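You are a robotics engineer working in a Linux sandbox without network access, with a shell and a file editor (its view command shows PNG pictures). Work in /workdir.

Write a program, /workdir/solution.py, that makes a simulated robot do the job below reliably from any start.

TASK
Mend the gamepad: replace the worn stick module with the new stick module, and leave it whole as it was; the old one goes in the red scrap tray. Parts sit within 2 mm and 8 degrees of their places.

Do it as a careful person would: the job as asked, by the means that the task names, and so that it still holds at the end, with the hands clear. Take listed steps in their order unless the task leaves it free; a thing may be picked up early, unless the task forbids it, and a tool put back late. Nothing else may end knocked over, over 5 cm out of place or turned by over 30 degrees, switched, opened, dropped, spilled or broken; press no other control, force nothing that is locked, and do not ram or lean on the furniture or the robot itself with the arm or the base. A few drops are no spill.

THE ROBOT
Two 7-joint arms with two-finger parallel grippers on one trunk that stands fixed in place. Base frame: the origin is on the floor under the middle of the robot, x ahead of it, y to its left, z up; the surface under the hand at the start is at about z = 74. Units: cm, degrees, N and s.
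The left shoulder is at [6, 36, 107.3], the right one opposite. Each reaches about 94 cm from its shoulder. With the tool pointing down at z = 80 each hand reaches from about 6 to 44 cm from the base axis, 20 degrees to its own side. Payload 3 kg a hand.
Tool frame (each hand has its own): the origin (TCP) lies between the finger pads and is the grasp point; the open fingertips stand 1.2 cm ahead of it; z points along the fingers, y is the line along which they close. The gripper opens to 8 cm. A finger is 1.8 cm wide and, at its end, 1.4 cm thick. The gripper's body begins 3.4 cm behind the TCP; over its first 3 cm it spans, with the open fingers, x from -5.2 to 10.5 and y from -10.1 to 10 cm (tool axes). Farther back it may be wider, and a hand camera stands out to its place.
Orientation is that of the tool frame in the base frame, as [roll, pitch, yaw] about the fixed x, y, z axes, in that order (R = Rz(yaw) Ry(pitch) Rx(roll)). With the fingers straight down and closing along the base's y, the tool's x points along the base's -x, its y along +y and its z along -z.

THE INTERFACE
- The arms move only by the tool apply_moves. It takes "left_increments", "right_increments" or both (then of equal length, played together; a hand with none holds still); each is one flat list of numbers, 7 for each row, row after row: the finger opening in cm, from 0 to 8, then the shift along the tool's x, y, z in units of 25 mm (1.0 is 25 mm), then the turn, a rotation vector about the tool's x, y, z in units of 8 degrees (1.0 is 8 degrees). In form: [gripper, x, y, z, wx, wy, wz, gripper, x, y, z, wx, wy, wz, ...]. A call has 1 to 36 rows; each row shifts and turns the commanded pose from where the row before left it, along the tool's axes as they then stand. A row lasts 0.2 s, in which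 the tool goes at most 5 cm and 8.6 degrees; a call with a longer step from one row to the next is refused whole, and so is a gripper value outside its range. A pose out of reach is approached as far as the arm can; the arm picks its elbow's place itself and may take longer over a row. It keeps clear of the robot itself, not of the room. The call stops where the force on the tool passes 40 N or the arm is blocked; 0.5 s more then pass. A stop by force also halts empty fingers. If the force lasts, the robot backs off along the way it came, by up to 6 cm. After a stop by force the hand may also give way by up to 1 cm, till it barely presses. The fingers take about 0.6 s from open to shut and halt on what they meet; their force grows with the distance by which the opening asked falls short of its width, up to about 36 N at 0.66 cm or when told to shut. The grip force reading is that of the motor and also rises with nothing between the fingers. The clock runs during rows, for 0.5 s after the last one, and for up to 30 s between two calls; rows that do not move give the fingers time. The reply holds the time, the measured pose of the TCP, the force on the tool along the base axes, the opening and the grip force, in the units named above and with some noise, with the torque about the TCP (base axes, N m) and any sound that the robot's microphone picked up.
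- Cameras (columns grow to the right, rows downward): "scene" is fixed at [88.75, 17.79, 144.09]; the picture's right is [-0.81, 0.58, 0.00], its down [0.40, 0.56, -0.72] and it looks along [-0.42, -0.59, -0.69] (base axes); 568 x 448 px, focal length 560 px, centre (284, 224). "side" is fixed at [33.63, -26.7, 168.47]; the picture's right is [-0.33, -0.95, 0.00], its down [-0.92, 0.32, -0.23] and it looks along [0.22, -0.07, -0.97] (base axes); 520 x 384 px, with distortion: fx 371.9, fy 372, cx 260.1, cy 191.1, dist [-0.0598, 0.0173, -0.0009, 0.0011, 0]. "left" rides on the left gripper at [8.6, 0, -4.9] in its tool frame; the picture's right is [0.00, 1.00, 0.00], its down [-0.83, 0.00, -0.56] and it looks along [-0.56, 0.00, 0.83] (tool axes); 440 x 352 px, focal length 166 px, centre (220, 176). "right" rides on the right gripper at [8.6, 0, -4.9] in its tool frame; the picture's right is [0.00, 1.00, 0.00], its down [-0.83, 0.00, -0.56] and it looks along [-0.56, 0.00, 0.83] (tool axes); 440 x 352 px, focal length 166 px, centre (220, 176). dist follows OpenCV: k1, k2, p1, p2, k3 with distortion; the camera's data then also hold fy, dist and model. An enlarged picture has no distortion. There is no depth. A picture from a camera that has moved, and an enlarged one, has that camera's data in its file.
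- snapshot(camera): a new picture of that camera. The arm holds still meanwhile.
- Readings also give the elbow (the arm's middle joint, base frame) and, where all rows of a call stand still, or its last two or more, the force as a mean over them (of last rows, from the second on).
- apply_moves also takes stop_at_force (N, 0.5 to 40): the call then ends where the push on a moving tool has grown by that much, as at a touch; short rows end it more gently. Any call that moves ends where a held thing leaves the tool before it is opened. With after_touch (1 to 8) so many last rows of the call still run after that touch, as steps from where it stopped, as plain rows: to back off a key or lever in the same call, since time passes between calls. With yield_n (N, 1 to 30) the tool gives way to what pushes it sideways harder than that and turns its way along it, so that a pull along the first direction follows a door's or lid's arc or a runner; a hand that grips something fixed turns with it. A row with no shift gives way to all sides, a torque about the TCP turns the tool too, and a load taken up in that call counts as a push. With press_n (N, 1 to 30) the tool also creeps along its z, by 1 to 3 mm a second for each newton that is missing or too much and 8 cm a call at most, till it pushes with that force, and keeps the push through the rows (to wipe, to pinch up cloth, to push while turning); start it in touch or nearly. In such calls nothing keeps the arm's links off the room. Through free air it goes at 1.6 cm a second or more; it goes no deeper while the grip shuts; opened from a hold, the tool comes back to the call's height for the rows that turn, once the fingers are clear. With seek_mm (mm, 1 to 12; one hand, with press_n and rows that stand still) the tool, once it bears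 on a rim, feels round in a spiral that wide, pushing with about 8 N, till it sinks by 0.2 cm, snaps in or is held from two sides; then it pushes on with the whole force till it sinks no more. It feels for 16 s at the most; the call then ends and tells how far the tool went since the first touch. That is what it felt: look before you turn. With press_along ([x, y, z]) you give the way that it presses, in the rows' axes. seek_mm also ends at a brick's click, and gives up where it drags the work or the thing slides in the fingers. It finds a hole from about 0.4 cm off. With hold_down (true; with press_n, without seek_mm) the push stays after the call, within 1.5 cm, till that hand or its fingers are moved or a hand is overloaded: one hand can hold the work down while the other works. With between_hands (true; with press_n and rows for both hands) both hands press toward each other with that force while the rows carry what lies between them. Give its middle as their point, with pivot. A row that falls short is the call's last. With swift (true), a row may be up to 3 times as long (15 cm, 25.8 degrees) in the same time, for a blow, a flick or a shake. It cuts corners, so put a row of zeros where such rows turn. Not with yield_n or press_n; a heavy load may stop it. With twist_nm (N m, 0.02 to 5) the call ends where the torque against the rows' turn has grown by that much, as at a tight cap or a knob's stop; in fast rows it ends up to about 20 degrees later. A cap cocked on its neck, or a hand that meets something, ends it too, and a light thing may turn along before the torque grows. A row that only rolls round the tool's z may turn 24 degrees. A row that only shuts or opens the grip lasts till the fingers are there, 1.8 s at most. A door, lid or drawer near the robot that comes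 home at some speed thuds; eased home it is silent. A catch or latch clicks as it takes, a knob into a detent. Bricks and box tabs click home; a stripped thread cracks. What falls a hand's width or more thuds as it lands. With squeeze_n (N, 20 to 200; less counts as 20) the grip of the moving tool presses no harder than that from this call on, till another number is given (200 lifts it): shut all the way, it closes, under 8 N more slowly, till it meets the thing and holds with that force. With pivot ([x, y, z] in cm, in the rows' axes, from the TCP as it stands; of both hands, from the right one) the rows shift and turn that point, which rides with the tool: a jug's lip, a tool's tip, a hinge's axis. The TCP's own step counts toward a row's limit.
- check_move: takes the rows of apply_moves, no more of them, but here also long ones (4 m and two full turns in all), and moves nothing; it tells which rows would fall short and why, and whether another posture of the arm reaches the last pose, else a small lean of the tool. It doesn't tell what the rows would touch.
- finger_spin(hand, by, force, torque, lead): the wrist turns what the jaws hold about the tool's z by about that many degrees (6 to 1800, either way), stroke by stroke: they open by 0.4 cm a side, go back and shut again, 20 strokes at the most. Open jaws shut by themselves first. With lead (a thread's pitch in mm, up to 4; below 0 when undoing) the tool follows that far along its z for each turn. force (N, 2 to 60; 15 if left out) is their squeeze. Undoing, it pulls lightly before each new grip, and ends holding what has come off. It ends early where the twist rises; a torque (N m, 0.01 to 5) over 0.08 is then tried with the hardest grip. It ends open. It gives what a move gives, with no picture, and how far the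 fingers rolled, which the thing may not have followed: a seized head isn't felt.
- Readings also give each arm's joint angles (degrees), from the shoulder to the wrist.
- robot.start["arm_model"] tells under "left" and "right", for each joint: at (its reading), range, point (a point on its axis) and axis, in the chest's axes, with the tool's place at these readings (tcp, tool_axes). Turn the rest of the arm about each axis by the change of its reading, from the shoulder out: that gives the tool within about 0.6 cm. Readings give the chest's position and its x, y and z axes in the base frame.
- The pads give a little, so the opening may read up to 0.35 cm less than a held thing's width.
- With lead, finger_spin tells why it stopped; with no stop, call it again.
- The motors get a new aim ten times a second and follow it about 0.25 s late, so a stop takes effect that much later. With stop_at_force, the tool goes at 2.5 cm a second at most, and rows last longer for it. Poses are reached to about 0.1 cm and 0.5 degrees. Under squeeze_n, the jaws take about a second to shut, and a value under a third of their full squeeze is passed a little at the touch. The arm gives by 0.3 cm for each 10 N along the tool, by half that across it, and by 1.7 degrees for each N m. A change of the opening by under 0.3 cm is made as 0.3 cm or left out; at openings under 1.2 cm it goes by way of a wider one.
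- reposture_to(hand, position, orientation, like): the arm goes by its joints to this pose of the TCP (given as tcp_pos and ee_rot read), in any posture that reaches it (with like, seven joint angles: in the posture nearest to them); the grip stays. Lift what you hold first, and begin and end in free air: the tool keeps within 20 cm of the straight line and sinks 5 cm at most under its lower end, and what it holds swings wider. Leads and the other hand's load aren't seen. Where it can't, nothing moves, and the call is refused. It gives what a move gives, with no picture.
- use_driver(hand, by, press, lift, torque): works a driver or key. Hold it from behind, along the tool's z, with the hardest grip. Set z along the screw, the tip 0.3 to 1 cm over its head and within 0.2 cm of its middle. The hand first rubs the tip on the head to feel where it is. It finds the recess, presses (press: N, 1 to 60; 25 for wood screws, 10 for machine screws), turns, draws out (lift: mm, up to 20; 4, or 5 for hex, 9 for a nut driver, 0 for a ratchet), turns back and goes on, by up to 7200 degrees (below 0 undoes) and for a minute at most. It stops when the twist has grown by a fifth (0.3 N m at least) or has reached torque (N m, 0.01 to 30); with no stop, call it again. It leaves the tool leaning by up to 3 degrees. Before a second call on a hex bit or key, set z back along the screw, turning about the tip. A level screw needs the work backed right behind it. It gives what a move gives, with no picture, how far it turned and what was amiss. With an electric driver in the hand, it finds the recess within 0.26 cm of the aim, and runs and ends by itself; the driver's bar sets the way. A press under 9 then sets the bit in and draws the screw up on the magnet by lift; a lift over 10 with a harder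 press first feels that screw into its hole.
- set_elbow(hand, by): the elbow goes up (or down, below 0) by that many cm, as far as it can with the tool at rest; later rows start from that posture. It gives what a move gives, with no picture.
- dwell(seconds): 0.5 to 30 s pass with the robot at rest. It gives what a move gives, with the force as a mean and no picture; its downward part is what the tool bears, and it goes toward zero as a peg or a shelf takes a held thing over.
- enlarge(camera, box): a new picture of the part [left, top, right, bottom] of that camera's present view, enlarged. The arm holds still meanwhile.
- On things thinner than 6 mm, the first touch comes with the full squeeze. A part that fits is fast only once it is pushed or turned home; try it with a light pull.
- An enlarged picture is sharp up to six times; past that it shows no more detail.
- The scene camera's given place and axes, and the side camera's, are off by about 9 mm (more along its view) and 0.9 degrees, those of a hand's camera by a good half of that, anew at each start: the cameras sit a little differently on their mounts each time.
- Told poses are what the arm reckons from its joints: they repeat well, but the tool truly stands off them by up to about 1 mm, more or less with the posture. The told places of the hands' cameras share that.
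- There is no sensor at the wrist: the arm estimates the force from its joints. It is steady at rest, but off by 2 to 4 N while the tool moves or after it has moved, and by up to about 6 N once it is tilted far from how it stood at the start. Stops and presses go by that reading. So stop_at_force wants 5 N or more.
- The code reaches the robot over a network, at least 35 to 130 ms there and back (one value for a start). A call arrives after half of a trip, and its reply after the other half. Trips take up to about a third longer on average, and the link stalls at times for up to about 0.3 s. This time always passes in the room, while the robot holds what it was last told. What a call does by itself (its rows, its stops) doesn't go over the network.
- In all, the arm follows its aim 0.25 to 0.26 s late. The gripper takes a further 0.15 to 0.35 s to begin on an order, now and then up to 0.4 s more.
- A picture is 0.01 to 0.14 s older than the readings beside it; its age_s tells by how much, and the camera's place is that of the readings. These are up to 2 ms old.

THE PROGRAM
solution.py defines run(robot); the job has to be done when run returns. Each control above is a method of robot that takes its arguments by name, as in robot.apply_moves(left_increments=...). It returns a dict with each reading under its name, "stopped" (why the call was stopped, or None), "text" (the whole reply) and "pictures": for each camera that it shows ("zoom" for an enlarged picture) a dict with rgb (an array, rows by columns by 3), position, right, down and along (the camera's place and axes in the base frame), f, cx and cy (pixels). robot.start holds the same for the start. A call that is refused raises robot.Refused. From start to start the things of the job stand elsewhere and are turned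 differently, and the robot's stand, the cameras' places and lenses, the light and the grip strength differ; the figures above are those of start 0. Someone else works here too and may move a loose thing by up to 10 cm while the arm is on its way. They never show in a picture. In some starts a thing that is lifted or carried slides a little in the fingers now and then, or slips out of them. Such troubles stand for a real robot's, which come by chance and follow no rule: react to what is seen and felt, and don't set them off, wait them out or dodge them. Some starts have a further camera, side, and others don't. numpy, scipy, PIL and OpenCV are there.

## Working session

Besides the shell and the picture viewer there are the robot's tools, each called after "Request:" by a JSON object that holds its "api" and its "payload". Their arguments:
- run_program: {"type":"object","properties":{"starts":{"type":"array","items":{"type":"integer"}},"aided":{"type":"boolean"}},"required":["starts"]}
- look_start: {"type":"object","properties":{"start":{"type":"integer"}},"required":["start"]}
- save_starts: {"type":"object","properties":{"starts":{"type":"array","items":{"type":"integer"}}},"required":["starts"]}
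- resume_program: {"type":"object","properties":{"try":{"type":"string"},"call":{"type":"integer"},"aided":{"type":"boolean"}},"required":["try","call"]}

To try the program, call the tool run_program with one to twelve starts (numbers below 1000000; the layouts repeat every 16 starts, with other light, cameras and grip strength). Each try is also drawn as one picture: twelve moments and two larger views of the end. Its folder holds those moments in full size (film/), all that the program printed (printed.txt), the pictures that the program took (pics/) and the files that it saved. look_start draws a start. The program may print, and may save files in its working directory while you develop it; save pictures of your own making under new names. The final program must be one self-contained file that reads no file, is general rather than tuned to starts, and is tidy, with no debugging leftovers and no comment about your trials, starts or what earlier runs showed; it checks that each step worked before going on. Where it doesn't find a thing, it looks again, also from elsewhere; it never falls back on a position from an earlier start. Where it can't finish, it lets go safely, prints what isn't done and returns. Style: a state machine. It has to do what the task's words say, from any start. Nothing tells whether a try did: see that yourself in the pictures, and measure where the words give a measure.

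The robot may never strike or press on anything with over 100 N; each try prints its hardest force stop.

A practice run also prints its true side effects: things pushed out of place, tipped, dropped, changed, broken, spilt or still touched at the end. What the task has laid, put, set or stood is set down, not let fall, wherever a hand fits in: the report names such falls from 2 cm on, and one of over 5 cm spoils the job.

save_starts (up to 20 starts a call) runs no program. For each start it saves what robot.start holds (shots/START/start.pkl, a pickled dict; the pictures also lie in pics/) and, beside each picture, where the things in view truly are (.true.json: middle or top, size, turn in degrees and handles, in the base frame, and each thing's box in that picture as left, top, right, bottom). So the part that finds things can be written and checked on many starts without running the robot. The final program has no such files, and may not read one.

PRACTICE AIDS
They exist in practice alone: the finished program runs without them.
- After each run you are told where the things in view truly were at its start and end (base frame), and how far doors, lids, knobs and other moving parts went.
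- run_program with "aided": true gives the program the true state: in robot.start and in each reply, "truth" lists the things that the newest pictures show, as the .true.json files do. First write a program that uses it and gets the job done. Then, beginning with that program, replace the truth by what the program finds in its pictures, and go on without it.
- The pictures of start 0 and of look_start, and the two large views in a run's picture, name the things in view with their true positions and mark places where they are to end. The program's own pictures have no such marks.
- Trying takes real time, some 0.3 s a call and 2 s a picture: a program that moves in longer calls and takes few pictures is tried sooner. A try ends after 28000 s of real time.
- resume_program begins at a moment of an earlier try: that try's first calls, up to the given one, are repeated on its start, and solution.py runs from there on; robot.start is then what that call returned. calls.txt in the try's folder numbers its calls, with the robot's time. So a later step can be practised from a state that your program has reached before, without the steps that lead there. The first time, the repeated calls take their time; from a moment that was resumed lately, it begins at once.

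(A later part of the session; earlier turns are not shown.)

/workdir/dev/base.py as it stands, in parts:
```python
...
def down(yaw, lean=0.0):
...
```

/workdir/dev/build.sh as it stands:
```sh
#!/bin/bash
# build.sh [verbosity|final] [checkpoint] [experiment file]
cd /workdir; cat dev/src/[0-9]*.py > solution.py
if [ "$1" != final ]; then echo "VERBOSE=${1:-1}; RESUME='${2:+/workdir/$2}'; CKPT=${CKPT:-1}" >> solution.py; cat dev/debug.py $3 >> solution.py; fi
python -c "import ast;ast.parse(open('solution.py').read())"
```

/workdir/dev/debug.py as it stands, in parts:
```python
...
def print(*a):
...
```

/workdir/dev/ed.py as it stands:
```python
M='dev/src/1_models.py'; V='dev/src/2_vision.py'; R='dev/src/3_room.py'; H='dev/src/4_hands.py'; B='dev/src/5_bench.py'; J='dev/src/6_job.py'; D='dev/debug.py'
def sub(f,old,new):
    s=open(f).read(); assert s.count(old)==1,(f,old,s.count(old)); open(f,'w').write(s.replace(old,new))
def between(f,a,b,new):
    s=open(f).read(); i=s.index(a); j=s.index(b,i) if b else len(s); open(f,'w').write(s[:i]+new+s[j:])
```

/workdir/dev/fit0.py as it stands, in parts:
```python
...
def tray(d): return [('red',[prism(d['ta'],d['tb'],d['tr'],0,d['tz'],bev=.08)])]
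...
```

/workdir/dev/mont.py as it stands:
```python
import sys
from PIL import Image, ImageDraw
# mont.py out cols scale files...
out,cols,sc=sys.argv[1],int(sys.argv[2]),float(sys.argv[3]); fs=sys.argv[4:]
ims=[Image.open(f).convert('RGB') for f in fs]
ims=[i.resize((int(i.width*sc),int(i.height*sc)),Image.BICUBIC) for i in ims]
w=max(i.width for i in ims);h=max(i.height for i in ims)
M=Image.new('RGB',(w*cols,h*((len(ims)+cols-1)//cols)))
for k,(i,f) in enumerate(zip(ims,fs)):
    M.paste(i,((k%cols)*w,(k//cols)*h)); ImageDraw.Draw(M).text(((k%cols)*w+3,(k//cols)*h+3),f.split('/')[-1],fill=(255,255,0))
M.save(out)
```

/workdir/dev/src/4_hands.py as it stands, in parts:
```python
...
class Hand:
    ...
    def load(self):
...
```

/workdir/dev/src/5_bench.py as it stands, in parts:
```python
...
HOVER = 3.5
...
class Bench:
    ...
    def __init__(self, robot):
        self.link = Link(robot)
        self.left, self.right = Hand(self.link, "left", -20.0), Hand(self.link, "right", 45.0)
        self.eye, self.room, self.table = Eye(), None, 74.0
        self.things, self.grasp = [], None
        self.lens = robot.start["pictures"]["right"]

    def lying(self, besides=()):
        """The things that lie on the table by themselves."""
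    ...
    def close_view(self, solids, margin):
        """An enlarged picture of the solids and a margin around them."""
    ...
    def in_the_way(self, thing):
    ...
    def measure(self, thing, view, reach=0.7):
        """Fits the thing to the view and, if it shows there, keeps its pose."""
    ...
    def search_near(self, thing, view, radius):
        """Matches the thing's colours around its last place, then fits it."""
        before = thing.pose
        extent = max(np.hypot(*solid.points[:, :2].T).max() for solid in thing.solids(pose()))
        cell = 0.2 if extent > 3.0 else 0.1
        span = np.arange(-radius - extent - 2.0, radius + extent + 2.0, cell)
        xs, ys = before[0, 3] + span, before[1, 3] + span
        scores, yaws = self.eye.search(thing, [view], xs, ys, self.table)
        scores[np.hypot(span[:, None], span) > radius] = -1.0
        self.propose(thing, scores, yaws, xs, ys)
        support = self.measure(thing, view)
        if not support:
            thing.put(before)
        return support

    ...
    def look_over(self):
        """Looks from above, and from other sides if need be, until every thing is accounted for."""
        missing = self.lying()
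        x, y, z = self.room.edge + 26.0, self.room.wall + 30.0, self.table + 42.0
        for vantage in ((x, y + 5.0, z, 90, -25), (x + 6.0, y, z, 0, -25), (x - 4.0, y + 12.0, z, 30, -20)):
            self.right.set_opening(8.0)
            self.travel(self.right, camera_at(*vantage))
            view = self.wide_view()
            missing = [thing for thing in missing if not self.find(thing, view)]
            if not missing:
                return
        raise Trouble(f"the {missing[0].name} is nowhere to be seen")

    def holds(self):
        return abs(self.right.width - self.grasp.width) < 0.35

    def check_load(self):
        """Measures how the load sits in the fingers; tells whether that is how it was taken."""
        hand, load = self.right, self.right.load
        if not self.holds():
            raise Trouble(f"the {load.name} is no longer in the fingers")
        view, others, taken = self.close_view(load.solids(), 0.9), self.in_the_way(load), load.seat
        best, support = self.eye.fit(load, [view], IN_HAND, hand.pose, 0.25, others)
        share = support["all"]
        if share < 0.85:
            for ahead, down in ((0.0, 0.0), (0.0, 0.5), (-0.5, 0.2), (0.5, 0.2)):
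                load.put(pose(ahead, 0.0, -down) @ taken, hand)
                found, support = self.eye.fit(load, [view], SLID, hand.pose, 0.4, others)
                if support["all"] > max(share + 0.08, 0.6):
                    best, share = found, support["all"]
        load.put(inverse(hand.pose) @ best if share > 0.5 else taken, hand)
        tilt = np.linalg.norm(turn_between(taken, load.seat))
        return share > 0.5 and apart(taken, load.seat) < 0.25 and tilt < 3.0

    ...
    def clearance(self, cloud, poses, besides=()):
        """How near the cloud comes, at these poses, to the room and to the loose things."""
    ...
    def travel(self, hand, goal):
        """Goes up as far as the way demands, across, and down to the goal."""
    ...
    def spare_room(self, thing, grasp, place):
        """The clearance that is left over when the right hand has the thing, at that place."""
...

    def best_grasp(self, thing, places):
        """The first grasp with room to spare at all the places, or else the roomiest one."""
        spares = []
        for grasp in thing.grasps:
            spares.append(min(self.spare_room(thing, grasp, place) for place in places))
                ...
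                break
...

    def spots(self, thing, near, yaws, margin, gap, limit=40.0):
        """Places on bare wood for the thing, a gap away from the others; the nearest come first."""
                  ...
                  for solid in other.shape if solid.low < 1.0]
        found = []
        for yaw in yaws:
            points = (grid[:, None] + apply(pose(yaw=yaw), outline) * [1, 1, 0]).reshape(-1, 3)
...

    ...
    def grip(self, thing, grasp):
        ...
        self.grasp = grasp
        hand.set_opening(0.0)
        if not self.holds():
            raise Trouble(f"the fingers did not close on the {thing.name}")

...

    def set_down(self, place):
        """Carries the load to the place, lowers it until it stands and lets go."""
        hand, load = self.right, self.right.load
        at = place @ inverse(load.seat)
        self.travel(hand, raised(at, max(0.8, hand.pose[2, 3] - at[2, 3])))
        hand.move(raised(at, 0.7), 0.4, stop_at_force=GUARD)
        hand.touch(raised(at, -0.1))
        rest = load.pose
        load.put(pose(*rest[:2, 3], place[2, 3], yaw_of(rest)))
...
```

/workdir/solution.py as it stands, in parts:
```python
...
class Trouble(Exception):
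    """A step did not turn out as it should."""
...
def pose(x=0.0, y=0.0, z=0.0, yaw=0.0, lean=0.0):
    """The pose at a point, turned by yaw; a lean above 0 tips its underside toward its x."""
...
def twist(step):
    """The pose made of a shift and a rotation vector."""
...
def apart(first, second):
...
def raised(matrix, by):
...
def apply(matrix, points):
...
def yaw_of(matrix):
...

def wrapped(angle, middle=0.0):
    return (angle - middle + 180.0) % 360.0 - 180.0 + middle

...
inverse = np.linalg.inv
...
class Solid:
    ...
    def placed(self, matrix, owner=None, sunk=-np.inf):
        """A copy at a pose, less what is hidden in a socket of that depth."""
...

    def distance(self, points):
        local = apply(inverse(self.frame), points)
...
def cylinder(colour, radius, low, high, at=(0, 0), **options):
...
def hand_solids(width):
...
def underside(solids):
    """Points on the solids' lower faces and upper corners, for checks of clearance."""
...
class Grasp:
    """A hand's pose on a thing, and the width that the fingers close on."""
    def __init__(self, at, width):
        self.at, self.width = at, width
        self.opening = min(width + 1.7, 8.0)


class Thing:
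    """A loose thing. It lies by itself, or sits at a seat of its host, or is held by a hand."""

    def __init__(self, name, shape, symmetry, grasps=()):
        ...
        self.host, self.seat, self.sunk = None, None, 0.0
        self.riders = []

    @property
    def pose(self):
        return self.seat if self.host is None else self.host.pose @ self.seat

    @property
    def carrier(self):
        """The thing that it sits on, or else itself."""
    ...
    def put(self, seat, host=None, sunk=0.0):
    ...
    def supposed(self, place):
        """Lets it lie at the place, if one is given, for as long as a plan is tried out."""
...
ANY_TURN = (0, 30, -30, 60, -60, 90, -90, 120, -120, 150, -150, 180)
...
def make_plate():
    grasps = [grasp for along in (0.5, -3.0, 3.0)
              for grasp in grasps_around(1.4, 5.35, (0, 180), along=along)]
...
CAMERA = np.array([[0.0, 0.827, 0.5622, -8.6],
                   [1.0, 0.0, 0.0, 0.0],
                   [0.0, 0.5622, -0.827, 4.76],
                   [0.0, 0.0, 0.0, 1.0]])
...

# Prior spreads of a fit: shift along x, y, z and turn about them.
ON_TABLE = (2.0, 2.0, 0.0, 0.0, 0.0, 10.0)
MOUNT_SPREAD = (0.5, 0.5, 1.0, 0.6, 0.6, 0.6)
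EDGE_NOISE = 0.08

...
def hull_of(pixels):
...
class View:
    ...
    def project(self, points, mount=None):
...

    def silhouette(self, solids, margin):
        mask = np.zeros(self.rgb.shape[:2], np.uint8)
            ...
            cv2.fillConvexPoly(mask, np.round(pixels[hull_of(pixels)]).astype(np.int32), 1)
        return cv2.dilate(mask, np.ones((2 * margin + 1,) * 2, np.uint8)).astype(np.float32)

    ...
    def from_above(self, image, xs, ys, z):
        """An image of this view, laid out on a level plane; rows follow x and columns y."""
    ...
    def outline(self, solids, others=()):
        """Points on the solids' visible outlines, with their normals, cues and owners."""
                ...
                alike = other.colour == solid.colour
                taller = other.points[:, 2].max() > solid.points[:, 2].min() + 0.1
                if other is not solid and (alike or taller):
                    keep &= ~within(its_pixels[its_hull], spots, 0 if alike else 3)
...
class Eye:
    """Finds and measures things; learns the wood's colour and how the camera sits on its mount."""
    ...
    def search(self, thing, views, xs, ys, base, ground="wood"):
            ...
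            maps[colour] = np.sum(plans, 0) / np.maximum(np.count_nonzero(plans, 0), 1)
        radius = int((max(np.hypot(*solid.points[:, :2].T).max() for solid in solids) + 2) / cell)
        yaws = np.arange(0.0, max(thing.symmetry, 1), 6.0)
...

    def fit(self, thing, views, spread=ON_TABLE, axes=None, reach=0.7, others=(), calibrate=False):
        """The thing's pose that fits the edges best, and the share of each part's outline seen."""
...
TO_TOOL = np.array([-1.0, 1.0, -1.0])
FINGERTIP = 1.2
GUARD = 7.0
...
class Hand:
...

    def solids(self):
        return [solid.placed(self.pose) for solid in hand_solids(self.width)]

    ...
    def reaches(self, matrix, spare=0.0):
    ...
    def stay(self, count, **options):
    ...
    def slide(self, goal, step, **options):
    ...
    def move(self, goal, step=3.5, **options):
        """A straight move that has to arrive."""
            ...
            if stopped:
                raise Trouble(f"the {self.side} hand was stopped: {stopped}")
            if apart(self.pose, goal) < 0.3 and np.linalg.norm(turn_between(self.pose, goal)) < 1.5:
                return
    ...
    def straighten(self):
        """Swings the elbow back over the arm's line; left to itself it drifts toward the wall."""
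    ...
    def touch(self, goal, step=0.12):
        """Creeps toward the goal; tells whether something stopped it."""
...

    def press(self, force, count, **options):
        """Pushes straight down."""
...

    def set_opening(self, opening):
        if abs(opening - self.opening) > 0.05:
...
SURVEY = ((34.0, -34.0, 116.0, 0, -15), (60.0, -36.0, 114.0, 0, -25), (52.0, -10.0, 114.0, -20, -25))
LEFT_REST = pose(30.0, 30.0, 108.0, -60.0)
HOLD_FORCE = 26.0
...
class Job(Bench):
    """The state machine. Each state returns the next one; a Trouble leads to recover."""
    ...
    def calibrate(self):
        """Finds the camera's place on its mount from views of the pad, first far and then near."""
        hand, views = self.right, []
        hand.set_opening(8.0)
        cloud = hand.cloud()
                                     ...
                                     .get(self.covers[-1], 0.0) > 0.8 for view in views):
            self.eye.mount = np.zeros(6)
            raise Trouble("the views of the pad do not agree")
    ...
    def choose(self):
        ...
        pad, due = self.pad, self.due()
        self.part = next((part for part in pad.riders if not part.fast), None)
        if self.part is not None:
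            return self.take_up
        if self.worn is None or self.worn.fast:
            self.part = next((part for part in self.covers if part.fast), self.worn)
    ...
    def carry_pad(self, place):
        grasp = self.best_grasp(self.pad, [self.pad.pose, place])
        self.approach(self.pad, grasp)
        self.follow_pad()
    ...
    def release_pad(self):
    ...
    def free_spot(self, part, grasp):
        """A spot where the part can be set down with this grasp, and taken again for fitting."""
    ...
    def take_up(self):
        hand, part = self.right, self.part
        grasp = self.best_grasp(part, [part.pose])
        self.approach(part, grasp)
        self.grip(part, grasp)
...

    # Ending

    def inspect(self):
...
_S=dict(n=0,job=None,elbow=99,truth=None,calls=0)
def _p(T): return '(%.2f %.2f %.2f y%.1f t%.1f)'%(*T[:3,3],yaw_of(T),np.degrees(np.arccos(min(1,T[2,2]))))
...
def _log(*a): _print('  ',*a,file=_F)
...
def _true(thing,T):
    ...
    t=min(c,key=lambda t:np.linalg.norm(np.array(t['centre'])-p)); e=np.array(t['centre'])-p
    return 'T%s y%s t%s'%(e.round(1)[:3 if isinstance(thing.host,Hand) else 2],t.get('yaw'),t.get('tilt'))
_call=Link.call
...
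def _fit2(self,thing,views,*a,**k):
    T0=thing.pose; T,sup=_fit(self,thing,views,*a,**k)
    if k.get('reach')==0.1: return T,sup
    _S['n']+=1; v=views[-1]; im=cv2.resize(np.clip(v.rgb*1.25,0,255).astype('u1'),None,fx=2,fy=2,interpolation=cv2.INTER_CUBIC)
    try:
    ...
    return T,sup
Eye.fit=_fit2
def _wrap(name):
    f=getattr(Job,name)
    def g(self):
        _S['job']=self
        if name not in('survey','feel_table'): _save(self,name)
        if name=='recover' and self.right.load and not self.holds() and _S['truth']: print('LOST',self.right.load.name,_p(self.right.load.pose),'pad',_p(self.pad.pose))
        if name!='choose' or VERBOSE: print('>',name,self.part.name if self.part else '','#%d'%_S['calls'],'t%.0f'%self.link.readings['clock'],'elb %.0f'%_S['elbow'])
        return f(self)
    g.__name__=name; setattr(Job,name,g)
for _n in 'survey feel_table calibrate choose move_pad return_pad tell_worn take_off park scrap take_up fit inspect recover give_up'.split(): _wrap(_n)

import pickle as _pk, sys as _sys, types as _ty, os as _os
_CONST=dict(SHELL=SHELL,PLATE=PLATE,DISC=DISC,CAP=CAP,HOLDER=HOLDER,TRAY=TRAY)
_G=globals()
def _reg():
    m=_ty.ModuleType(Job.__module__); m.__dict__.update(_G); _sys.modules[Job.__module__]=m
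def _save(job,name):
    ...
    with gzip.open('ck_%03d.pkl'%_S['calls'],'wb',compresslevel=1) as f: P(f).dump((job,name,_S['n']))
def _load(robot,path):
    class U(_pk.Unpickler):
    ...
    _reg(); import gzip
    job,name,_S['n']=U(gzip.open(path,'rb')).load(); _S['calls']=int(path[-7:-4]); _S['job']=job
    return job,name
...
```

```bash
cd /workdir && cut -c1-200 runs/042_start36/log.txt; head -4 runs/041_start41/log.txt | cut -c1-250; sed -n 10,24p runs/041_start41/calls.txt | tr '\n' ';'; ls runs/042_start36/film; python dev/mont.py dev/v.png 2 1 $(ls runs/042_start36/film/* | tail -2)
```

```text
> fit new module #261 t420 elb 99
   #262 r [55.06, -14.36, 79.61] [179.8, 0.2, -103.7] F [-0.8, 1.6, -0.8] w 1.87 E [ 26 -28 132] [ 22  26   1 129   0  24 -52] {} 
   #263 r [45.8, -26.56, 79.72] [179.9, 0.3, -103.8] F [0.0, 1.3, -0.4] w 0.43 E [ 21 -33 136] [ 12  14   1 153   0  13 -63] {} 
   #264 r [45.74, -26.43, 79.65] [179.9, 0.2, -91.3] F [0.8, -0.4, -0.1] w 0.43 E [ 21 -33 136] [ 10  14   3 153  -3  13 -73] {} 
   #265 r [50.2, -34.75, 79.61] [179.9, 0.2, -90.7] F [0.3, 1.9, 0.6] w 0.43 E [ 23 -36 135] [ -1  17   2 147  -2  16 -86] {} 
   #266 r [50.19, -34.8, 79.57] [-179.9, 0.2, -90.8] F [-1.0, -0.5, 9.3] w 0.43 E [ 23 -36 135] [ -1  17   2 147  -2  15 -86] {} 
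   #267 r [50.07, -35.0, 79.33] [-179.8, 0.4, -91.4] F [-3.9, -7.7, 15.3] w 0.47 E [ 23 -36 135] [  0  17   1 148   1  15 -88] {} 
   #268 r [50.13, -34.41, 78.69] [179.7, 0.5, -90.8] F [-1.7, -5.4, 9.7] w 0.43 E [ 24 -36 135] [  1  19   1 147   1  15 -88] {} 
fit: the right hand fell short
> give_up new module #268 t428 elb 17
not done: the new module is not on the pad
not done: the right cap is not on the pad
not done: the left cap is not on the pad
not done: the direction disc is not on the pad
not done: the faceplate is not on the pad
> survey  #3 t6 elb 99
> feel_table  #13 t16 elb 99
   #20 r [39.69, -37.03, 75.25] [-179.9, 0.0, 180.0] F [1.1, 1.0, -0.1] w 0.99 E [ 24 -36 135]  {} stopped in row 12 (right hand): the force on the tool passed its limit at 40 N (the readings are from after the stop)
> calibrate  #21 t35 elb 26
10 12.5 s snapshot;11 14.7 s apply_moves;12 15.7 s dwell;13 15.8 s snapshot;14 20.3 s apply_moves;15 22.3 s apply_moves;16 23.4 s reposture_to;17 26.1 s apply_moves;18 27.3 s apply_moves;19 30.8 s apply_moves;20 33.8 s apply_moves;21 34.7 s apply_moves;22 39.8 s apply_moves;23 40.9 s apply_moves;24 43.1 s apply_moves;00_0s.png
01_28s.png
02_49s.png
03_74s.png
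04_98s.png
05_124s.png
06_150s.png
07_190s.png
08_237s.png
09_294s.png
10_348s.png
11_429s.png
```

View /workdir/dev/v.png

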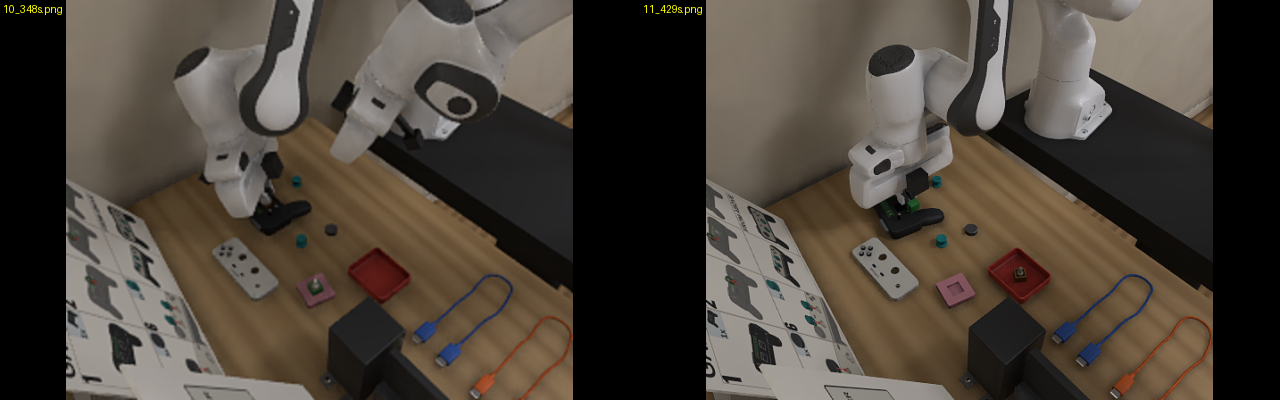

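```bash
cd /workdir && grep -m3 "T\[.*t[1-9]" <(sed -n '/LOST/,$p' runs/041_start47/log.txt) | cut -c1-200; ls runs/041_start47/pics | grep -v json | tail -62 | head -8; python dev/mont.py dev/v.png 3 1 $(ls runs/041_start47/f04[3-8]*.jpg | head -3)
```

```text
   f44 fit faceplate (56.18 -32.58 74.08 y-59.3 t0.0) d [-0.04  0.13  0.  ] [0.  0.  0.7] facep 0.41 all 0.41 T[-0.1  0.4] y-61.0 t28 
   f45 fit faceplate (55.04 -30.38 74.08 y118.1 t0.0) d [-0.55 -0.08  0.  ] [ 0.   0.  -1.9] facep 0.47 all 0.47 T[ 1.1 -1.8] y-61.0 t28 
   f46 fit faceplate (56.18 -32.59 74.08 y-59.3 t0.0) d [-0.09  0.01  0.  ] [0.  0.  0.7] facep 0.38 all 0.38 T[-0.1  0.4] y-61.0 t28 
457_zoom.png
458_zoom.png
462_right.png
463_zoom.png
464_zoom.png
465_zoom.png
466_zoom.png
467_zoom.png
```

View /workdir/dev/v.png

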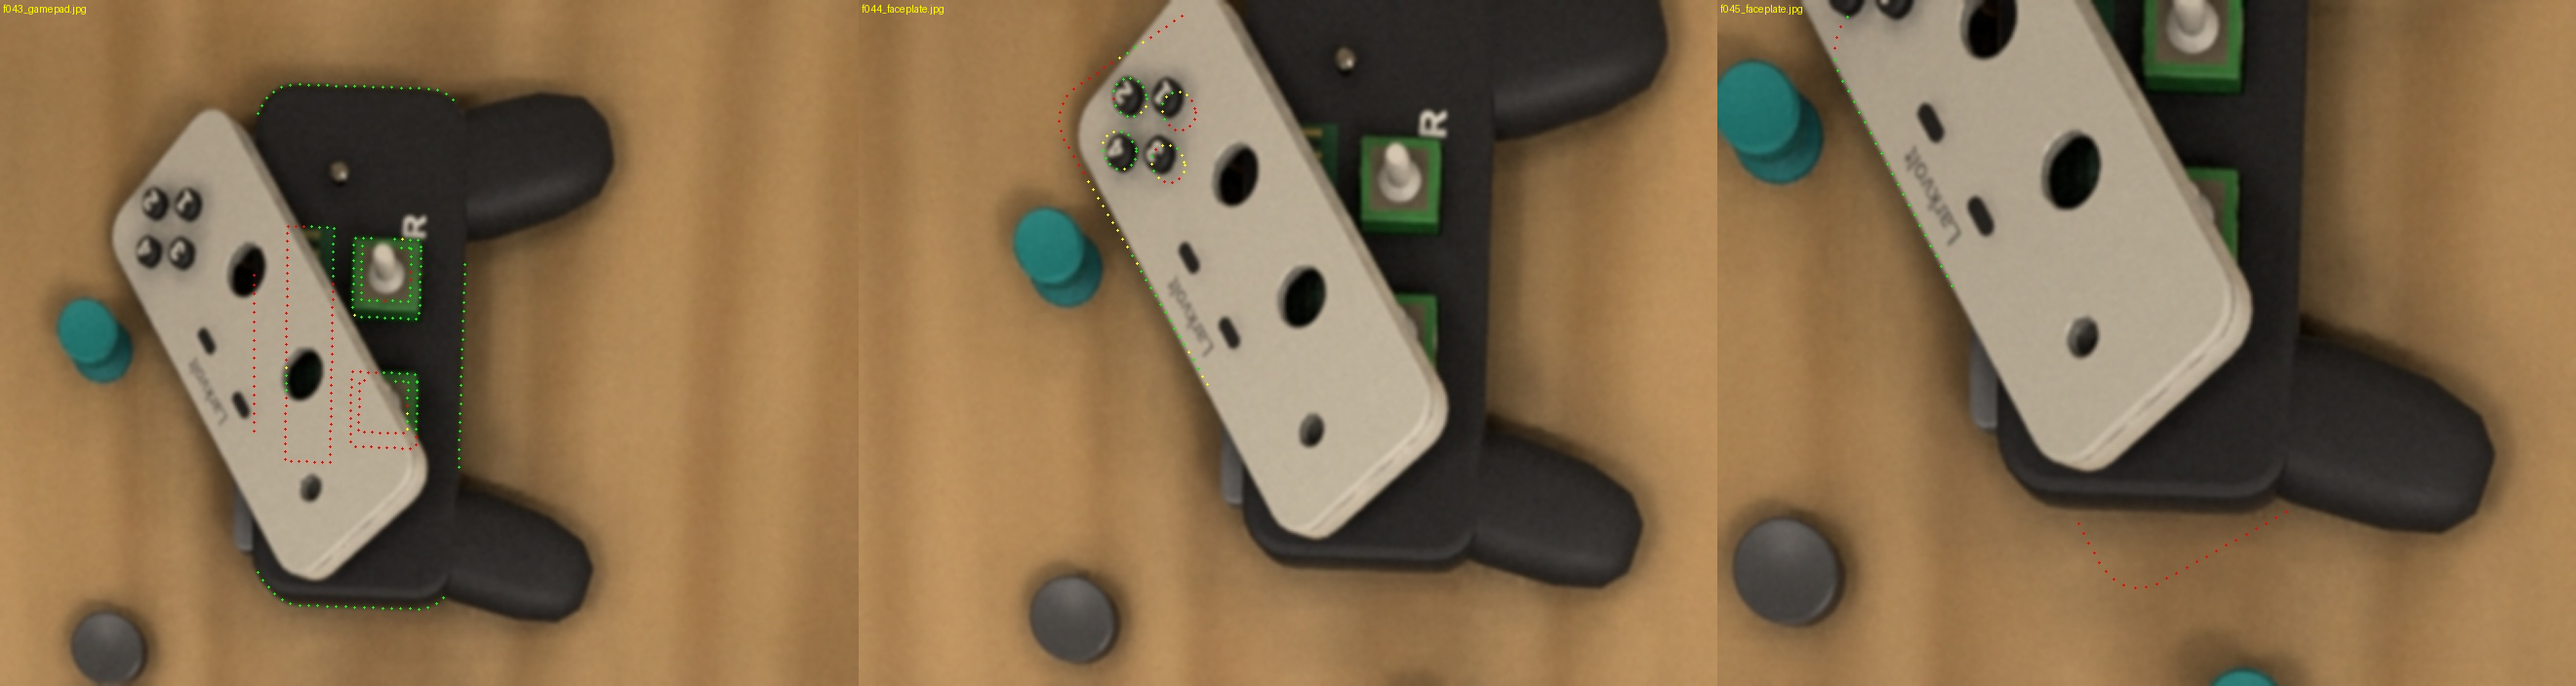

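```bash
cd /workdir && python - <<'E'
import pickle
s=pickle.load(open('shots/0/start.pkl','rb'))
m=s['arm_model']['right']
for j in (m['joints'] if isinstance(m,dict) and 'joints' in m else m): print(j if not isinstance(m,dict) or 'joints' in m else (j,m[j]))
E
grep -l check_move dev/*.py dev/exp/*.py | head -3; grep -h -m2 -A3 "check_move" runs/0*/printed.txt | head -12
```

```text
('at', [-14.08, -43.21, 2.4, 158.97, 1.83, 64.23, -13.14])
('range', [[-164.0, 164.0], [-99.0, 99.0], [-164.0, 164.0], [6.0, 174.0], [-164.0, 164.0], [-33.0, 179.0], [-209.0, 119.0]])
('point', [[6.0, -36.0, 0.0], [6.0, -36.0, 0.0], [-14.98, -30.74, 23.03], [-9.07, -31.86, 28.68], [28.16, -40.28, 19.4], [28.16, -40.28, 19.4], [36.72, -42.27, 8.7]])
('axis', [[0.0, 0.0, 1.0], [0.2433, 0.9699, 0.0], [-0.664, 0.1666, 0.7289], [0.2136, 0.9765, -0.0286], [0.877, -0.2045, -0.4348], [0.2272, 0.9739, 0.0001], [-0.0001, 0.0001, -1.0]])
('slides', [False, False, False, False, False, False, False])
('tcp', [36.72, -42.27, -1.3])
('tool_axes', [[-1.0, -0.0002, 0.0001], [-0.0002, 1.0, 0.0001], [-0.0001, 0.0001, -1.0]])
dev/exp/e3.py
```

```bash
cd /workdir && python - <<'E'
exec(open('dev/ed.py').read())
# ---- models
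sub(M,'''        self.opening = min(width + 1.7, 8.0)
''','''        self.opening = min(width + 1.7, 8.0)

    def tipped(self, lean):
        """The same grasp, swung about the place where the fingers touch."""
        return Grasp(self.at @ pose(z=-0.8, lean=lean) @ pose(z=0.8), self.width)
''')
sub(M,'''def wrapped(angle''','''def tilt_of(matrix):
    return float(np.degrees(np.arccos(np.clip(matrix[2, 2], -1.0, 1.0))))


def wrapped(angle''')
sub(M,'for along in (0.5, -3.0, 3.0)','for along in (0.5, -3.0, 3.0, -5.0, 5.0)')
sub(M,'''    def distance(self, points):''','''    def hides(self, other, eye):
        """Whether it stands out above the other's foot, as seen from the eye."""
        up = np.array([0.0, 0.0, 1.0])
        if self.owner is other.owner:
            up = other.frame[:3, 2] * np.sign((eye - other.frame[:3, 3]) @ other.frame[:3, 2] - other.low)
        return (self.points @ up).max() > (other.points @ up).min() + 0.1

    def distance(self, points):''')
sub(M,'''    @property
    def carrier(self):''','''    @property
    def extent(self):
        return max(np.hypot(*solid.points[:, :2].T).max() for solid in self.shape)

    @property
    def carrier(self):''')
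# ---- vision
sub(V,'''                taller = other.points[:, 2].max() > solid.points[:, 2].min() + 0.1
                if other is not solid and (alike or taller):''','''                if other is not solid and (alike or other.hides(solid, eye)):''')
sub(V,'''        found = []
        for solid, projected, hull in zip(solids, pixels, hulls):''','''        eye, found = (self.hand_pose @ CAMERA)[:3, 3], []
        for solid, projected, hull in zip(solids, pixels, hulls):''')
between(V,'    def silhouette(self, solids, margin):','        return cv2.dilate(','''    def silhouette(self, solids, margin, colours=None):
        """Where the solids show, or just those of them that have one of the colours."""
        mask = np.zeros(self.rgb.shape[:2], np.uint8)
        for solid in sorted(solids, key=lambda solid: solid.points[:, 2].max()):
            pixels = self.project(solid.points)
            cv2.fillConvexPoly(mask, np.round(pixels[hull_of(pixels)]).astype(np.int32),
                               int(colours is None or solid.colour in colours))
''')
sub(V,"radius = int((max(np.hypot(*solid.points[:, :2].T).max() for solid in solids) + 2) / cell)","radius = int((thing.extent + 2.0) / cell)")
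sub(V,'''ON_TABLE = (2.0, 2.0, 0.0, 0.0, 0.0, 10.0)
''','''ON_TABLE = (2.0, 2.0, 0.0, 0.0, 0.0, 10.0)
ANYHOW = (1.0, 1.0, 1.0, 15.0, 15.0, 15.0)
''')
sub(V,'''# Prior spreads of a fit''','''# Colours that a picture does not tell apart from the given one.
LOOKALIKES = {"grey": ("dark", "button", "stick"), "light": ("stick",), "brown": ("in brown",)}

# Prior spreads of a fit''')
sub(V,'''    def fit(self, thing, views,''','''    def blobs(self, thing, views, centre, radius, known):
        """Points in space where all the views show the thing's colour, apart from known solids."""
        colour, cell = thing.shape[0].colour, max(0.2, radius / 70)
        span = np.arange(-radius, radius, cell)
        axes = centre[0] + span, centre[1] + span, centre[2] + np.arange(0.2, 5.5, cell)
        agreed = 0.0
        for view in views:
            explained = view.silhouette(known, 2, (colour, *LOOKALIKES.get(colour, ())))
            votes = view.votes()[colour] * (1.0 - explained)
            agreed += np.stack([view.from_above(votes, *axes[:2], z) for z in axes[2]], -1)
        patches, _ = ndimage.label(agreed > max(len(views) - 1.6, 1.2))
        volumes = np.bincount(patches.ravel()) * cell ** 3
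        labels = [label for label in np.argsort(-volumes) if label and volumes[label] > 0.3 * thing.extent]
        middles = ndimage.center_of_mass(patches > 0, patches, labels[:4])
        return [np.array([axis[0] for axis in axes]) + cell * np.array(middle) for middle in middles]

    def locate(self, thing, views, points):
        """The pose, in any attitude, that fits best with the thing's middle near one of the points."""
        middle = pose(z=thing.shape[0].high / 2 if thing.symmetry else thing.shape[-1].high / 2)

        def attempt(centre):
            with thing.supposed(centre @ inverse(middle)):
                found, support = self.fit(thing, views, ANYHOW, centre, 0.5 + 0.15 * thing.extent)
            return support["all"], found @ middle

        turns = np.arange(0.0, max(thing.symmetry, 1), 30.0)
        attitudes = [pose(yaw=yaw_of(thing.pose) + turn) for turn in turns]
        if thing.extent < 3.0:
            attitudes += [pose(lean=180.0), *(pose(yaw=yaw, lean=lean) for lean in (40.0, 90.0)
                                              for yaw in range(0, 360, 45))]
        tries = [attempt(pose(*point) @ attitude) for point in points for attitude in attitudes]
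        for nudge in np.vstack([np.eye(3), -np.eye(3)] * 2):
            tries.sort(key=lambda tried: -tried[0])
            tries += [attempt(centre @ twist([0, 0, 0, *nudge * 25.0])) for _, centre in tries[:2]]
        share, centre = max(tries, key=lambda tried: tried[0])
        return centre @ inverse(middle), share

    def fit(self, thing, views,''')
# ---- hands
sub(H,'''        self.riders = []

    def reading''','''        self.riders, self.grasp = [], None

    def reading''')
sub(H,'''    def solids(self):
        return [solid.placed(self.pose)''','''    def holds(self):
        return abs(self.width - self.grasp.width) < 0.35

    def solids(self):
        return [solid.placed(self.pose)''')
sub(H,'''                raise Trouble(f"the {self.side} hand was stopped: {stopped}")
''','''                raise Trouble(f"the {self.side} hand was {stopped}")
            if self.load and not self.holds():
                raise Trouble(f"the {self.load.name} has slipped")
''')
# ---- bench
s=open(B).read().replace('self.things, self.grasp = [], None','self.things, self.lost = [], None').replace('self.grasp','hand.grasp').replace('self.holds()','hand.holds()'); open(B,'w').write(s)
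between(B,'    def holds(self):','    def check_load(self):','')
sub(B,'''        extent = max(np.hypot(*solid.points[:, :2].T).max() for solid in thing.solids(pose()))
        cell = 0.2 if extent > 3.0 else 0.1
        span = np.arange(-radius - extent - 2.0, radius + extent + 2.0, cell)''','''        reach = radius + thing.extent + 2.0
        span = np.arange(-reach, reach, 0.2 if thing.extent > 3.0 else 0.1)''')
sub(B,'''        raise Trouble(f"the {missing[0].name} is nowhere to be seen")
''','''        self.lost = next((thing for thing in missing if isinstance(thing, Part)), None)
        raise Trouble(f"the {missing[0].name} is nowhere to be seen")

    def look_from(self, point, height, yaw, ahead, aside=0.0):
        """Takes the hand to about this offset from a point; tells whether there was room for it."""
        hand, cloud = self.right, self.right.cloud()
        for lift, share, shift in itertools.product((0.0, 5.0, 10.0), (1.0, 0.0), (0.0, -4.0, 4.0, 8.0)):
            at = pose(*point[:2], self.table + height + lift, yaw) @ pose(ahead + shift, aside * share)
            if hand.reaches(at, 1.0) and self.clearance(cloud, [at])[0] > 3.0:
                self.travel(hand, at)
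                return True
        return False

    def views_around(self, point, height, radius):
        """Pictures of the table around a point, from three sides."""
        region = cylinder("wood", radius, 0.0, 4.0).placed(pose(*point[:2], self.table))
        views = []
        for yaw in (-15.0, 70.0, 150.0, 25.0, 110.0, -60.0):
            if len(views) < 3 and self.look_from(point, height, yaw, -0.2 * height):
                views.append(self.close_view([region], 0.0))
        if len(views) < 2:
            raise Trouble("the place cannot be seen from two sides")
        return views
''')
between(B,'    def best_grasp(self, thing, places):','    def spots(','''    def best_grasp(self, thing, places, grasps):
        """The first grasp with room to spare at all the places, or else the roomiest one that may do."""
        spares = []
        for grasp in grasps:
            spares.append(min(self.spare_room(thing, grasp, place) for place in places))
            if spares[-1] > 0.0:
                break
        return grasps[int(np.argmax(spares))] if max(spares, default=-9.0) > -0.7 else None

''')
between(B,'    def set_down(self, place):','        rest = load.pose','''    def set_down(self, place):
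        """Carries the load to the place, lowers it until it stands and lets go."""
        hand, load = self.right, self.right.load
        at = place @ inverse(load.seat)
        self.travel(hand, raised(at, max(1.5, hand.pose[2, 3] - at[2, 3])))
        hand.move(raised(at, 1.5), 0.4, stop_at_force=GUARD)
        hand.touch(raised(at, -0.1), 0.15)
''')
# ---- job
s=open(J).read().replace('self.holds()','hand.holds()').replace('self.grasp','self.right.grasp'); open(J,'w').write(s)
sub(J,'''        hand.set_opening(0.0)
        self.travel(hand, raised(spot''','''        hand.set_opening(2.0)
        self.travel(hand, raised(spot''')
between(J,'        hand, views = self.right, []\n        hand.set_opening(8.0)','            self.eye.mount = np.zeros(6)','''        pad, views = self.pad, []
        self.right.set_opening(8.0)
        for vantage in CALIBRATION:
            if self.look_from(pad.pose[:3, 3], *vantage):
                views.append(self.close_view(pad.solids(), 2.5 if len(views) < 2 else 1.2))
                pad.put(self.eye.fit(pad, views, reach=1.2, calibrate=True)[0])
        checks = [self.eye.fit(pad, [view], reach=0.2) for view in views]
        if len(views) < 4 or not all(apart(found, pad.pose) < 0.25 and support.get(self.covers[-1], 0.0) > 0.8
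                                     for found, support in checks):
''')
sub(J,'LEFT_REST = ','''# Height and yaw of the hand, and how far it stands ahead and aside of the pad.
CALIBRATION = ((27.0, 0, 4.0, 10.0), (27.0, 70, 4.0, -10.0), (22.0, 140, 8.0, 6.0),
               (15.0, 110, 0.0, -4.0), (12.0, 70, 4.0, 0.0), (15.0, 10, 0.0, 4.0))
LEFT_REST = ''')
sub(J,'''        self.part = next((part for part in pad.riders if not part.fast), None)
        if self.part is not None:
            return self.take_up
''','')
sub(J,'''        grasp = self.best_grasp(self.pad, [self.pad.pose, place])
''','''        grasp = self.best_grasp(self.pad, [self.pad.pose, place], self.pad.grasps)
        if grasp is None:
            raise Trouble("the hand has no room at the pad")
''')
sub(J,'''        grasp = self.best_grasp(part, [part.pose])
''','''        grasp = self.best_grasp(part, [part.pose], part.grasps)
        if grasp is None:
            return self.drag
''')
between(J,'    # Ending\n',None,'''    # Putting things right

    def recover(self):
        hand, load = self.right, self.right.load
        self.release_pad()
        if self.pad_origin is None:
            hand.move(raised(hand.pose, max(0.0, self.table + 25.0 - hand.pose[2, 3])))
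            return self.clear_hands
        if load and hand.width > 0.25:
            if not hand.holds():
                load.put(raised(load.seat, -1.2), hand)
                hand.grasp = Grasp(inverse(load.seat), hand.width)
            hand.move(raised(hand.pose, max(0.0, self.table + 9.0 - hand.pose[2, 3])), 0.5)
            return self.park
        if load is self.pad:
            load.put(pose(*load.pose[:2, 3], self.table, yaw_of(load.pose)))
        elif load or self.part and self.part.fast and self.link.sound == "pop":
            self.lost = load or self.part
            self.lost.fast = False
            self.lost.put(self.lost.pose)
        self.link.sound = None
        if hand.opening == 0.0:
            hand.set_opening(hand.grasp.opening)
        if hand.pose[2, 3] < self.table + 8.0:
            hand.move(raised(hand.pose, HOVER), 1.0)
        hand.straighten()
        return self.seek if self.lost else self.choose

    def seek(self):
        """Finds a part that has fallen, wherever and however it lies."""
        part, last = self.lost, self.lost.pose[:3, 3]
        self.right.set_opening(8.0)
        views = self.views_around(last, 24.0, 22.0)
        for thing in self.lying([part]):
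            self.measure(thing, views[-1])
        known = self.in_the_way(part)
        points = self.eye.blobs(part, views, [*last[:2], self.table], 24.0, known)
        for point in [*sorted(points, key=lambda point: np.hypot(*(point - last)[:2])), last]:
            views = self.views_around(point, 9.0 + part.extent, part.extent + 1.5)
            near = self.eye.blobs(part, views, [*point[:2], self.table], part.extent + 2.0, known)
            if part is self.worn and near and self.tray.shape[0].placed(self.tray.pose).distance(near[0][None]) < -0.3:
                part.put(inverse(self.tray.pose) @ pose(*near[0][:2], self.table + 0.4), self.tray)
                self.lost = None
                return self.choose
            found, share = self.eye.locate(part, views, near[:1] or [point])
            if share > 0.5:
                if tilt_of(found) > 7.0 or found[2, 3] > self.table + 0.25:
                    part.put(found)
                    return self.rescue
                self.lost = None
                part.put(pose(*found[:2, 3], self.table, yaw_of(found)))
                return self.choose
        raise Trouble(f"the {part.name} has not turned up")

    def rescue(self):
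        """Takes a part that lies awry and puts it on the table, as upright as the hand can lean."""
        hand, part = self.right, self.lost
        options = []
        for grasp, lean in itertools.product(part.grasps, range(-180, 180, 10)):
            taken, kept = grasp.tipped(lean), np.clip(lean, -45, 20)
            at = part.pose @ taken.at
            lowest = apply(at, underside(hand_solids(grasp.opening)))[:, 2].min()
            if tilt_of(grasp.at) < 1.0 and tilt_of(at) < 52.0 and lowest > self.table + 0.1:
                cost = abs(lean - kept) + 0.3 * tilt_of(at) + 0.2 * abs(kept) + 8.0 * grasp.at[2, 3]
                options.append((cost + 2.0 * abs(grasp.at[0, 3]), taken, grasp.tipped(kept)))
        released = {taken: kept for _, taken, kept in sorted(options, key=lambda option: option[0])}
        taken = self.best_grasp(part, [part.pose], list(released))
        if taken is None:
            return self.drag
        hand.set_opening(taken.opening)
        self.travel(hand, raised(part.pose @ taken.at, HOVER))
        self.grip(part, taken)
        hand.grasp = released[taken]
        part.put(inverse(hand.grasp.at), hand)
        hand.move(raised(hand.pose, 2.5), 0.3)
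        self.set_down(self.free_spot(part, hand.grasp))
        return self.seek

    def drag(self):
        """Draws a part that the fingers cannot get around into the open, by pressing on its top."""
        hand, part = self.right, self.lost or self.part
        thing, top = part.carrier, part.shape[-1 if part.symmetry < 360 else 0].high
        flat = pose(*thing.pose[:2, 3], self.table, yaw_of(thing.pose))
        tips = [Grasp(inverse(thing.pose) @ pose(*apply(part.pose, [0, 0, top]), turn, lean) @ pose(z=FINGERTIP), 0.0)
                for lean in (0, 20) for turn in ANY_TURN]
        for spot in self.spots(thing, flat, [yaw_of(flat)], 1.0, 1.0, 15.0):
            goal = pose(*(spot - flat)[:3, 3]) @ thing.pose
            roomy = any(self.spare_room(part, grasp, spot @ inverse(thing.pose) @ part.pose) > 1.0
                        for grasp in part.grasps[:4])
            tip = roomy and self.best_grasp(thing, [thing.pose, goal], tips)
            if tip:
                break
        else:
            raise Trouble(f"the hand has no room at the {part.name}")
        hand.set_opening(0.6)
        self.travel(hand, raised(thing.pose @ tip.at, HOVER))
        if not hand.touch(raised(thing.pose @ tip.at, -0.5), 0.2):
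            raise Trouble(f"the {part.name} was not felt")
        hand.slide(pose(*(spot - flat)[:3, 3]) @ hand.pose, 0.4, press_n=8.0, press_along=hand.down())
        thing.put(goal)
        hand.move(raised(hand.pose, HOVER), 1.0)
        return self.seek if self.lost else self.choose

    # Ending

    def inspect(self):
        return None

    def give_up(self):
        return None


def run(robot):
    Job(robot).run()
''')
between(H,'    def press(self, force, count, **options):','    def set_opening','''    def down(self):
        """The way straight down, in the tool's axes."""
        return (-self.pose[2, :3] * TO_TOOL).tolist()

    def press(self, force, count, **options):
        return self.stay(count, press_n=force, press_along=self.down(), **options)

''')
sub(D,"inspect recover give_up'","inspect recover seek rescue drag give_up'")
sub(D,"not self.holds()","not self.right.holds()")
sub(D,"    if k.get('reach')==0.1: return T,sup\n","    if k.get('reach')==0.2 or (a and a[0] is ANYHOW): return T,sup\n")
sub(D,"Eye.fit=_fit2\n","""Eye.fit=_fit2
_loc=Eye.locate
def _loc2(self,thing,views,points):
    t0=_t.process_time(); T,s=_loc(self,thing,views,points); ims=[]
    for v in views:
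        im=np.clip(v.rgb*1.25,0,255).astype('u1')
        for p in v.project(v.outline(thing.solids(T))[0]): cv2.circle(im,(int(round(p[0])),int(round(p[1]))),1,(0,255,0),-1)
        ims.append(im)
    _S['n']+=1; cv2.imwrite('f%03d_locate.jpg'%_S['n'],np.hstack(ims)[...,::-1])
    _log('f%d'%_S['n'],'LOCATE',thing.name,np.array(points),_p(T),'%.2f'%s,_true(thing,T),'cpu %.0f'%(_t.process_time()-t0))
    return T,s
Eye.locate=_loc2
_bl=Eye.blobs
def _bl2(self,*a):
    r=_bl(self,*a); _log('blobs',*r); return r
Eye.blobs=_bl2
""")
sub(D,"[:3 if isinstance(thing.host,Hand) else 2]","")
sub(D,"job,name,_S['n']=U(gzip.open(path,'rb')).load();","job,name,_S['n']=U(gzip.open(path,'rb')).load(); _old(job);")
sub(D,"def _load(robot,path):","""def _old(job):
    job.link.still=False
    if hasattr(job,'grasp'): job.right.grasp=job.grasp; job.left.grasp=None; job.lost=None; del job.grasp; job.covers[-1].grasps=make_plate().grasps
def _load(robot,path):""")
E
grep -n "grasp\b" dev/src/5_bench.py | sed -n 1,40p | grep "hand.grasp"; dev/build.sh 1 runs/041_start47/ck_363.pkl; python -m pyflakes solution.py 2>/dev/null | head
```

```text
265:        hand.grasp = grasp
275:        hand.set_opening(hand.grasp.opening - 0.3)
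```

Request:
{"api": "resume_program", "payload": {"try": "041_start47", "call": 363, "aided": true}}

```text
start 47: the program ran to its end; ended at 736 s after 147 calls; force stops 0; side effects: none; picture: runs/043_start47/film.png
truly, at the start (base frame, cm): gamepad shell middle [51.7, -30.5, 75.9], turned -117.0 degrees; stick module middle [57.0, -14.7, 76.0], turned -91.0 degrees; faceplate middle [53.4, -31.4, 76.8], turned -117.0 degrees; thumb cap middle [53.5, -29.3, 78.1], turned -117.0 degrees; thumb cap middle [51.8, -32.7, 78.1], turned -117.0 degrees; direction disc middle [56.2, -27.5, 77.7], turned -117.0 degrees; red scrap tray top [45.0, -9.5, 74.4], turned 90.0 degrees; red scrap tray middle [45.0, -9.5, 75.0], turned -90.0 degrees; blue plug middle [47.4, 2.6, 74.6], turned -90.0 degrees; pink parts holder middle [57.0, -14.7, 74.5], turned -91.0 degrees; blue plug middle [47.4, 7.4, 74.6], turned -90.0 degrees; blue lead middle [36.2, 5.0, 74.3]; orange plug middle [47.4, 13.6, 74.5], turned -90.0 degrees; orange plug middle [47.4, 18.4, 74.5], turned -90.0 degrees; orange lead middle [36.2, 16.0, 74.3]
truly, at the end (base frame, cm): gamepad shell middle [51.2, -32.5, 75.9], turned -92.0 degrees; stick module middle [52.3, -30.6, 76.9], turned -92.0 degrees; stick module middle [52.2, -34.4, 76.8], turned -92.0 degrees; faceplate middle [55.3, -32.5, 77.5], turned -71.0 degrees; thumb cap middle [51.2, -20.5, 74.9], turned -91.0 degrees; thumb cap middle [61.7, -33.3, 74.9], turned -47.0 degrees; direction disc middle [61.8, -23.7, 74.4], turned -137.0 degrees; worn stick module middle [45.1, -9.4, 75.8], turned -122.0 degrees; red scrap tray top [45.0, -9.5, 74.4], turned 90.0 degrees; red scrap tray middle [45.0, -9.5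, 75.0], turned -90.0 degrees; green lead middle [36.2, 27.0, 74.3]; pink parts holder middle [57.0, -14.7, 74.5], turned -91.0 degrees; blue plug middle [47.4, 2.6, 74.6], turned -90.0 degrees; lens brush middle [37.0, 49.0, 78.4], turned -90.0 degrees; orange lead middle [36.2, 16.0, 74.3]; blue plug middle [47.4, 7.4, 74.6], turned -90.0 degrees
#364 recover: the right hand was stopped in row 1 (right hand): the held thing left the tool; the commanded pose is now the measured one
#364 LOST faceplate (53.23 -32.64 77.90 y-91.4 t0.2) pad (53.21 -32.60 74.08 y-91.8 t0.0)
#386 park: the faceplate is not where it was
#410 choose: the gamepad is nowhere to be seen
#430 choose: the gamepad is nowhere to be seen
#450 choose: the gamepad is nowhere to be seen
#470 choose: the gamepad is nowhere to be seen
#490 choose: the gamepad is nowhere to be seen
#510 choose: the gamepad is nowhere to be seen
#510 not done: the right cap is not on the pad
#510 not done: the left cap is not on the pad
#510 not done: the direction disc is not on the pad
#510 not done: the faceplate is not on the pad
end; elbow gap 17; cpu 61
```

```bash
cd /workdir && head -24 runs/043_start47/log.txt | cut -c1-220; python dev/mont.py dev/v.png 3 0.6 $(ls runs/043_start47/f0*.jpg | head -1) $(ls runs/043_start47/f0*.jpg | sed -n 6p) runs/041_start47/f042_gamepad.jpg
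```

```text
> recover faceplate #363 t566 elb 99
   #364 r [53.17, -33.03, 80.51] [179.8, 0.0, -91.3] F [-1.3, 1.9, 1.3] w 0.32 E [ 24 -36 135]  {} stopped in row 1 (right hand): the held thing left the tool
recover: the right hand was stopped in row 1 (right hand): the held thing left the tool; the commanded pose is now the measured one
LOST faceplate (53.23 -32.64 77.90 y-91.4 t0.2) pad (53.21 -32.60 74.08 y-91.8 t0.0)
> recover faceplate #364 t567 elb 18
> park faceplate #365 t569 elb 18
   f43 HAND faceplate (53.24 -32.53 79.30 y-91.3 t0.2) d [-0.05 -0.    0.  ] [-0.   0.1  0.1] facep 0.13 all 0.13 T[ 2.1  0.  -2.4] y-71.0 t27 
   f44 HAND faceplate (53.29 -32.53 78.52 y-90.4 t4.0) d [-0.05  0.05 -0.78] [ 0.5 -4.   1.1] facep 0.14 all 0.14 T[ 2.  -0.  -1.6] y-71.0 t27 
   f45 HAND faceplate (53.24 -33.43 78.51 y-91.5 t12.4) d [ 0.86  0.02 -0.29] [  0.2 -12.4  -0.1] facep 0.17 all 0.17 T[ 2.1  0.8 -1.6] y-71.0 t27 
   f46 HAND faceplate (53.20 -33.37 78.79 y-91.2 t9.9) d [ 0.3  -0.02 -0.31] [-0.2 -9.9  0.3] facep 0.17 all 0.17 T[ 2.1  0.8 -1.9] y-71.0 t27 
   f47 HAND faceplate (53.27 -31.83 78.71 y-90.9 t2.6) d [-0.25  0.01 -0.39] [ 0.2 -2.6  0.6] facep 0.12 all 0.12 T[ 2.  -0.7 -1.8] y-71.0 t27 
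   f48 fit faceplate (39.73 -23.45 74.08 y-136.7 t0.0) d [-0.12 -0.03  0.  ] [0. 0. 0.] facep 0.00 all 0.00 T[15.6 -9.1  2.8] y-71.0 t27 
   f49 fit faceplate (41.87 -21.04 74.08 y67.3 t0.0) d [ 0.79 -1.13  0.  ] [0.  0.  1.3] facep 0.00 all 0.00 T[ 13.4 -11.5   2.8] y-71.0 t27 
   f50 fit faceplate (74.64 -27.74 74.08 y103.1 t0.0) d [-0.27 -1.42  0.  ] [ 0.   0.  13.1] facep 0.14 all 0.14 T[-19.3  -4.8   2.8] y-71.0 t27 
   f51 fit faceplate (74.80 -29.51 74.08 y87.3 t0.0) d [-0.3  -1.22  0.  ] [0.  0.  3.3] facep 0.34 all 0.34 T[-19.5  -3.    2.8] y-71.0 t27 
   f52 fit faceplate (75.78 -24.22 74.08 y78.7 t0.0) d [ 0.42 -1.71  0.  ] [0.  0.  0.7] facep 0.29 all 0.29 T[-20.5  -8.3   2.8] y-71.0 t27 
   f53 fit faceplate (75.13 -37.23 74.08 y-92.7 t0.0) d [-1.05  1.77  0.  ] [ 0.   0.  -2.7] facep 0.41 all 0.41 T[-19.8   4.7   2.8] y-71.0 t27 
   f54 fit faceplate (75.74 -23.90 74.08 y87.3 t0.0) d [-0.06 -1.53  0.  ] [0.  0.  3.3] facep 0.34 all 0.34 T[-20.4  -8.6   2.8] y-71.0 t27 
   f55 fit faceplate (75.18 -35.79 74.08 y87.3 t0.0) d [-0.51 -1.83  0.  ] [ 0.   0.  -2.7] facep 0.30 all 0.30 T[-19.9   3.3   2.8] y-71.0 t27 
park: the faceplate is not where it was
> recover faceplate #386 t590 elb 18
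> choose faceplate #386 t590 elb 18
   f56 fit gamepad (52.57 -52.00 74.08 y-0.1 t0.0) d [0.03 0.1  0.  ] [ 0.   0.  -0.1] gamep 0.00 all 0.00 T[-1.4 21.5  1. ] y-92.0 t0 
   f57 fit gamepad (51.49 -52.19 74.08 y-0.3 t0.0) d [-0.11 -0.09  0.  ] [ 0.   0.  -0.3] gamep 0.00 all 0.00 T[-0.3 21.7  1. ] y-92.0 t0 
```

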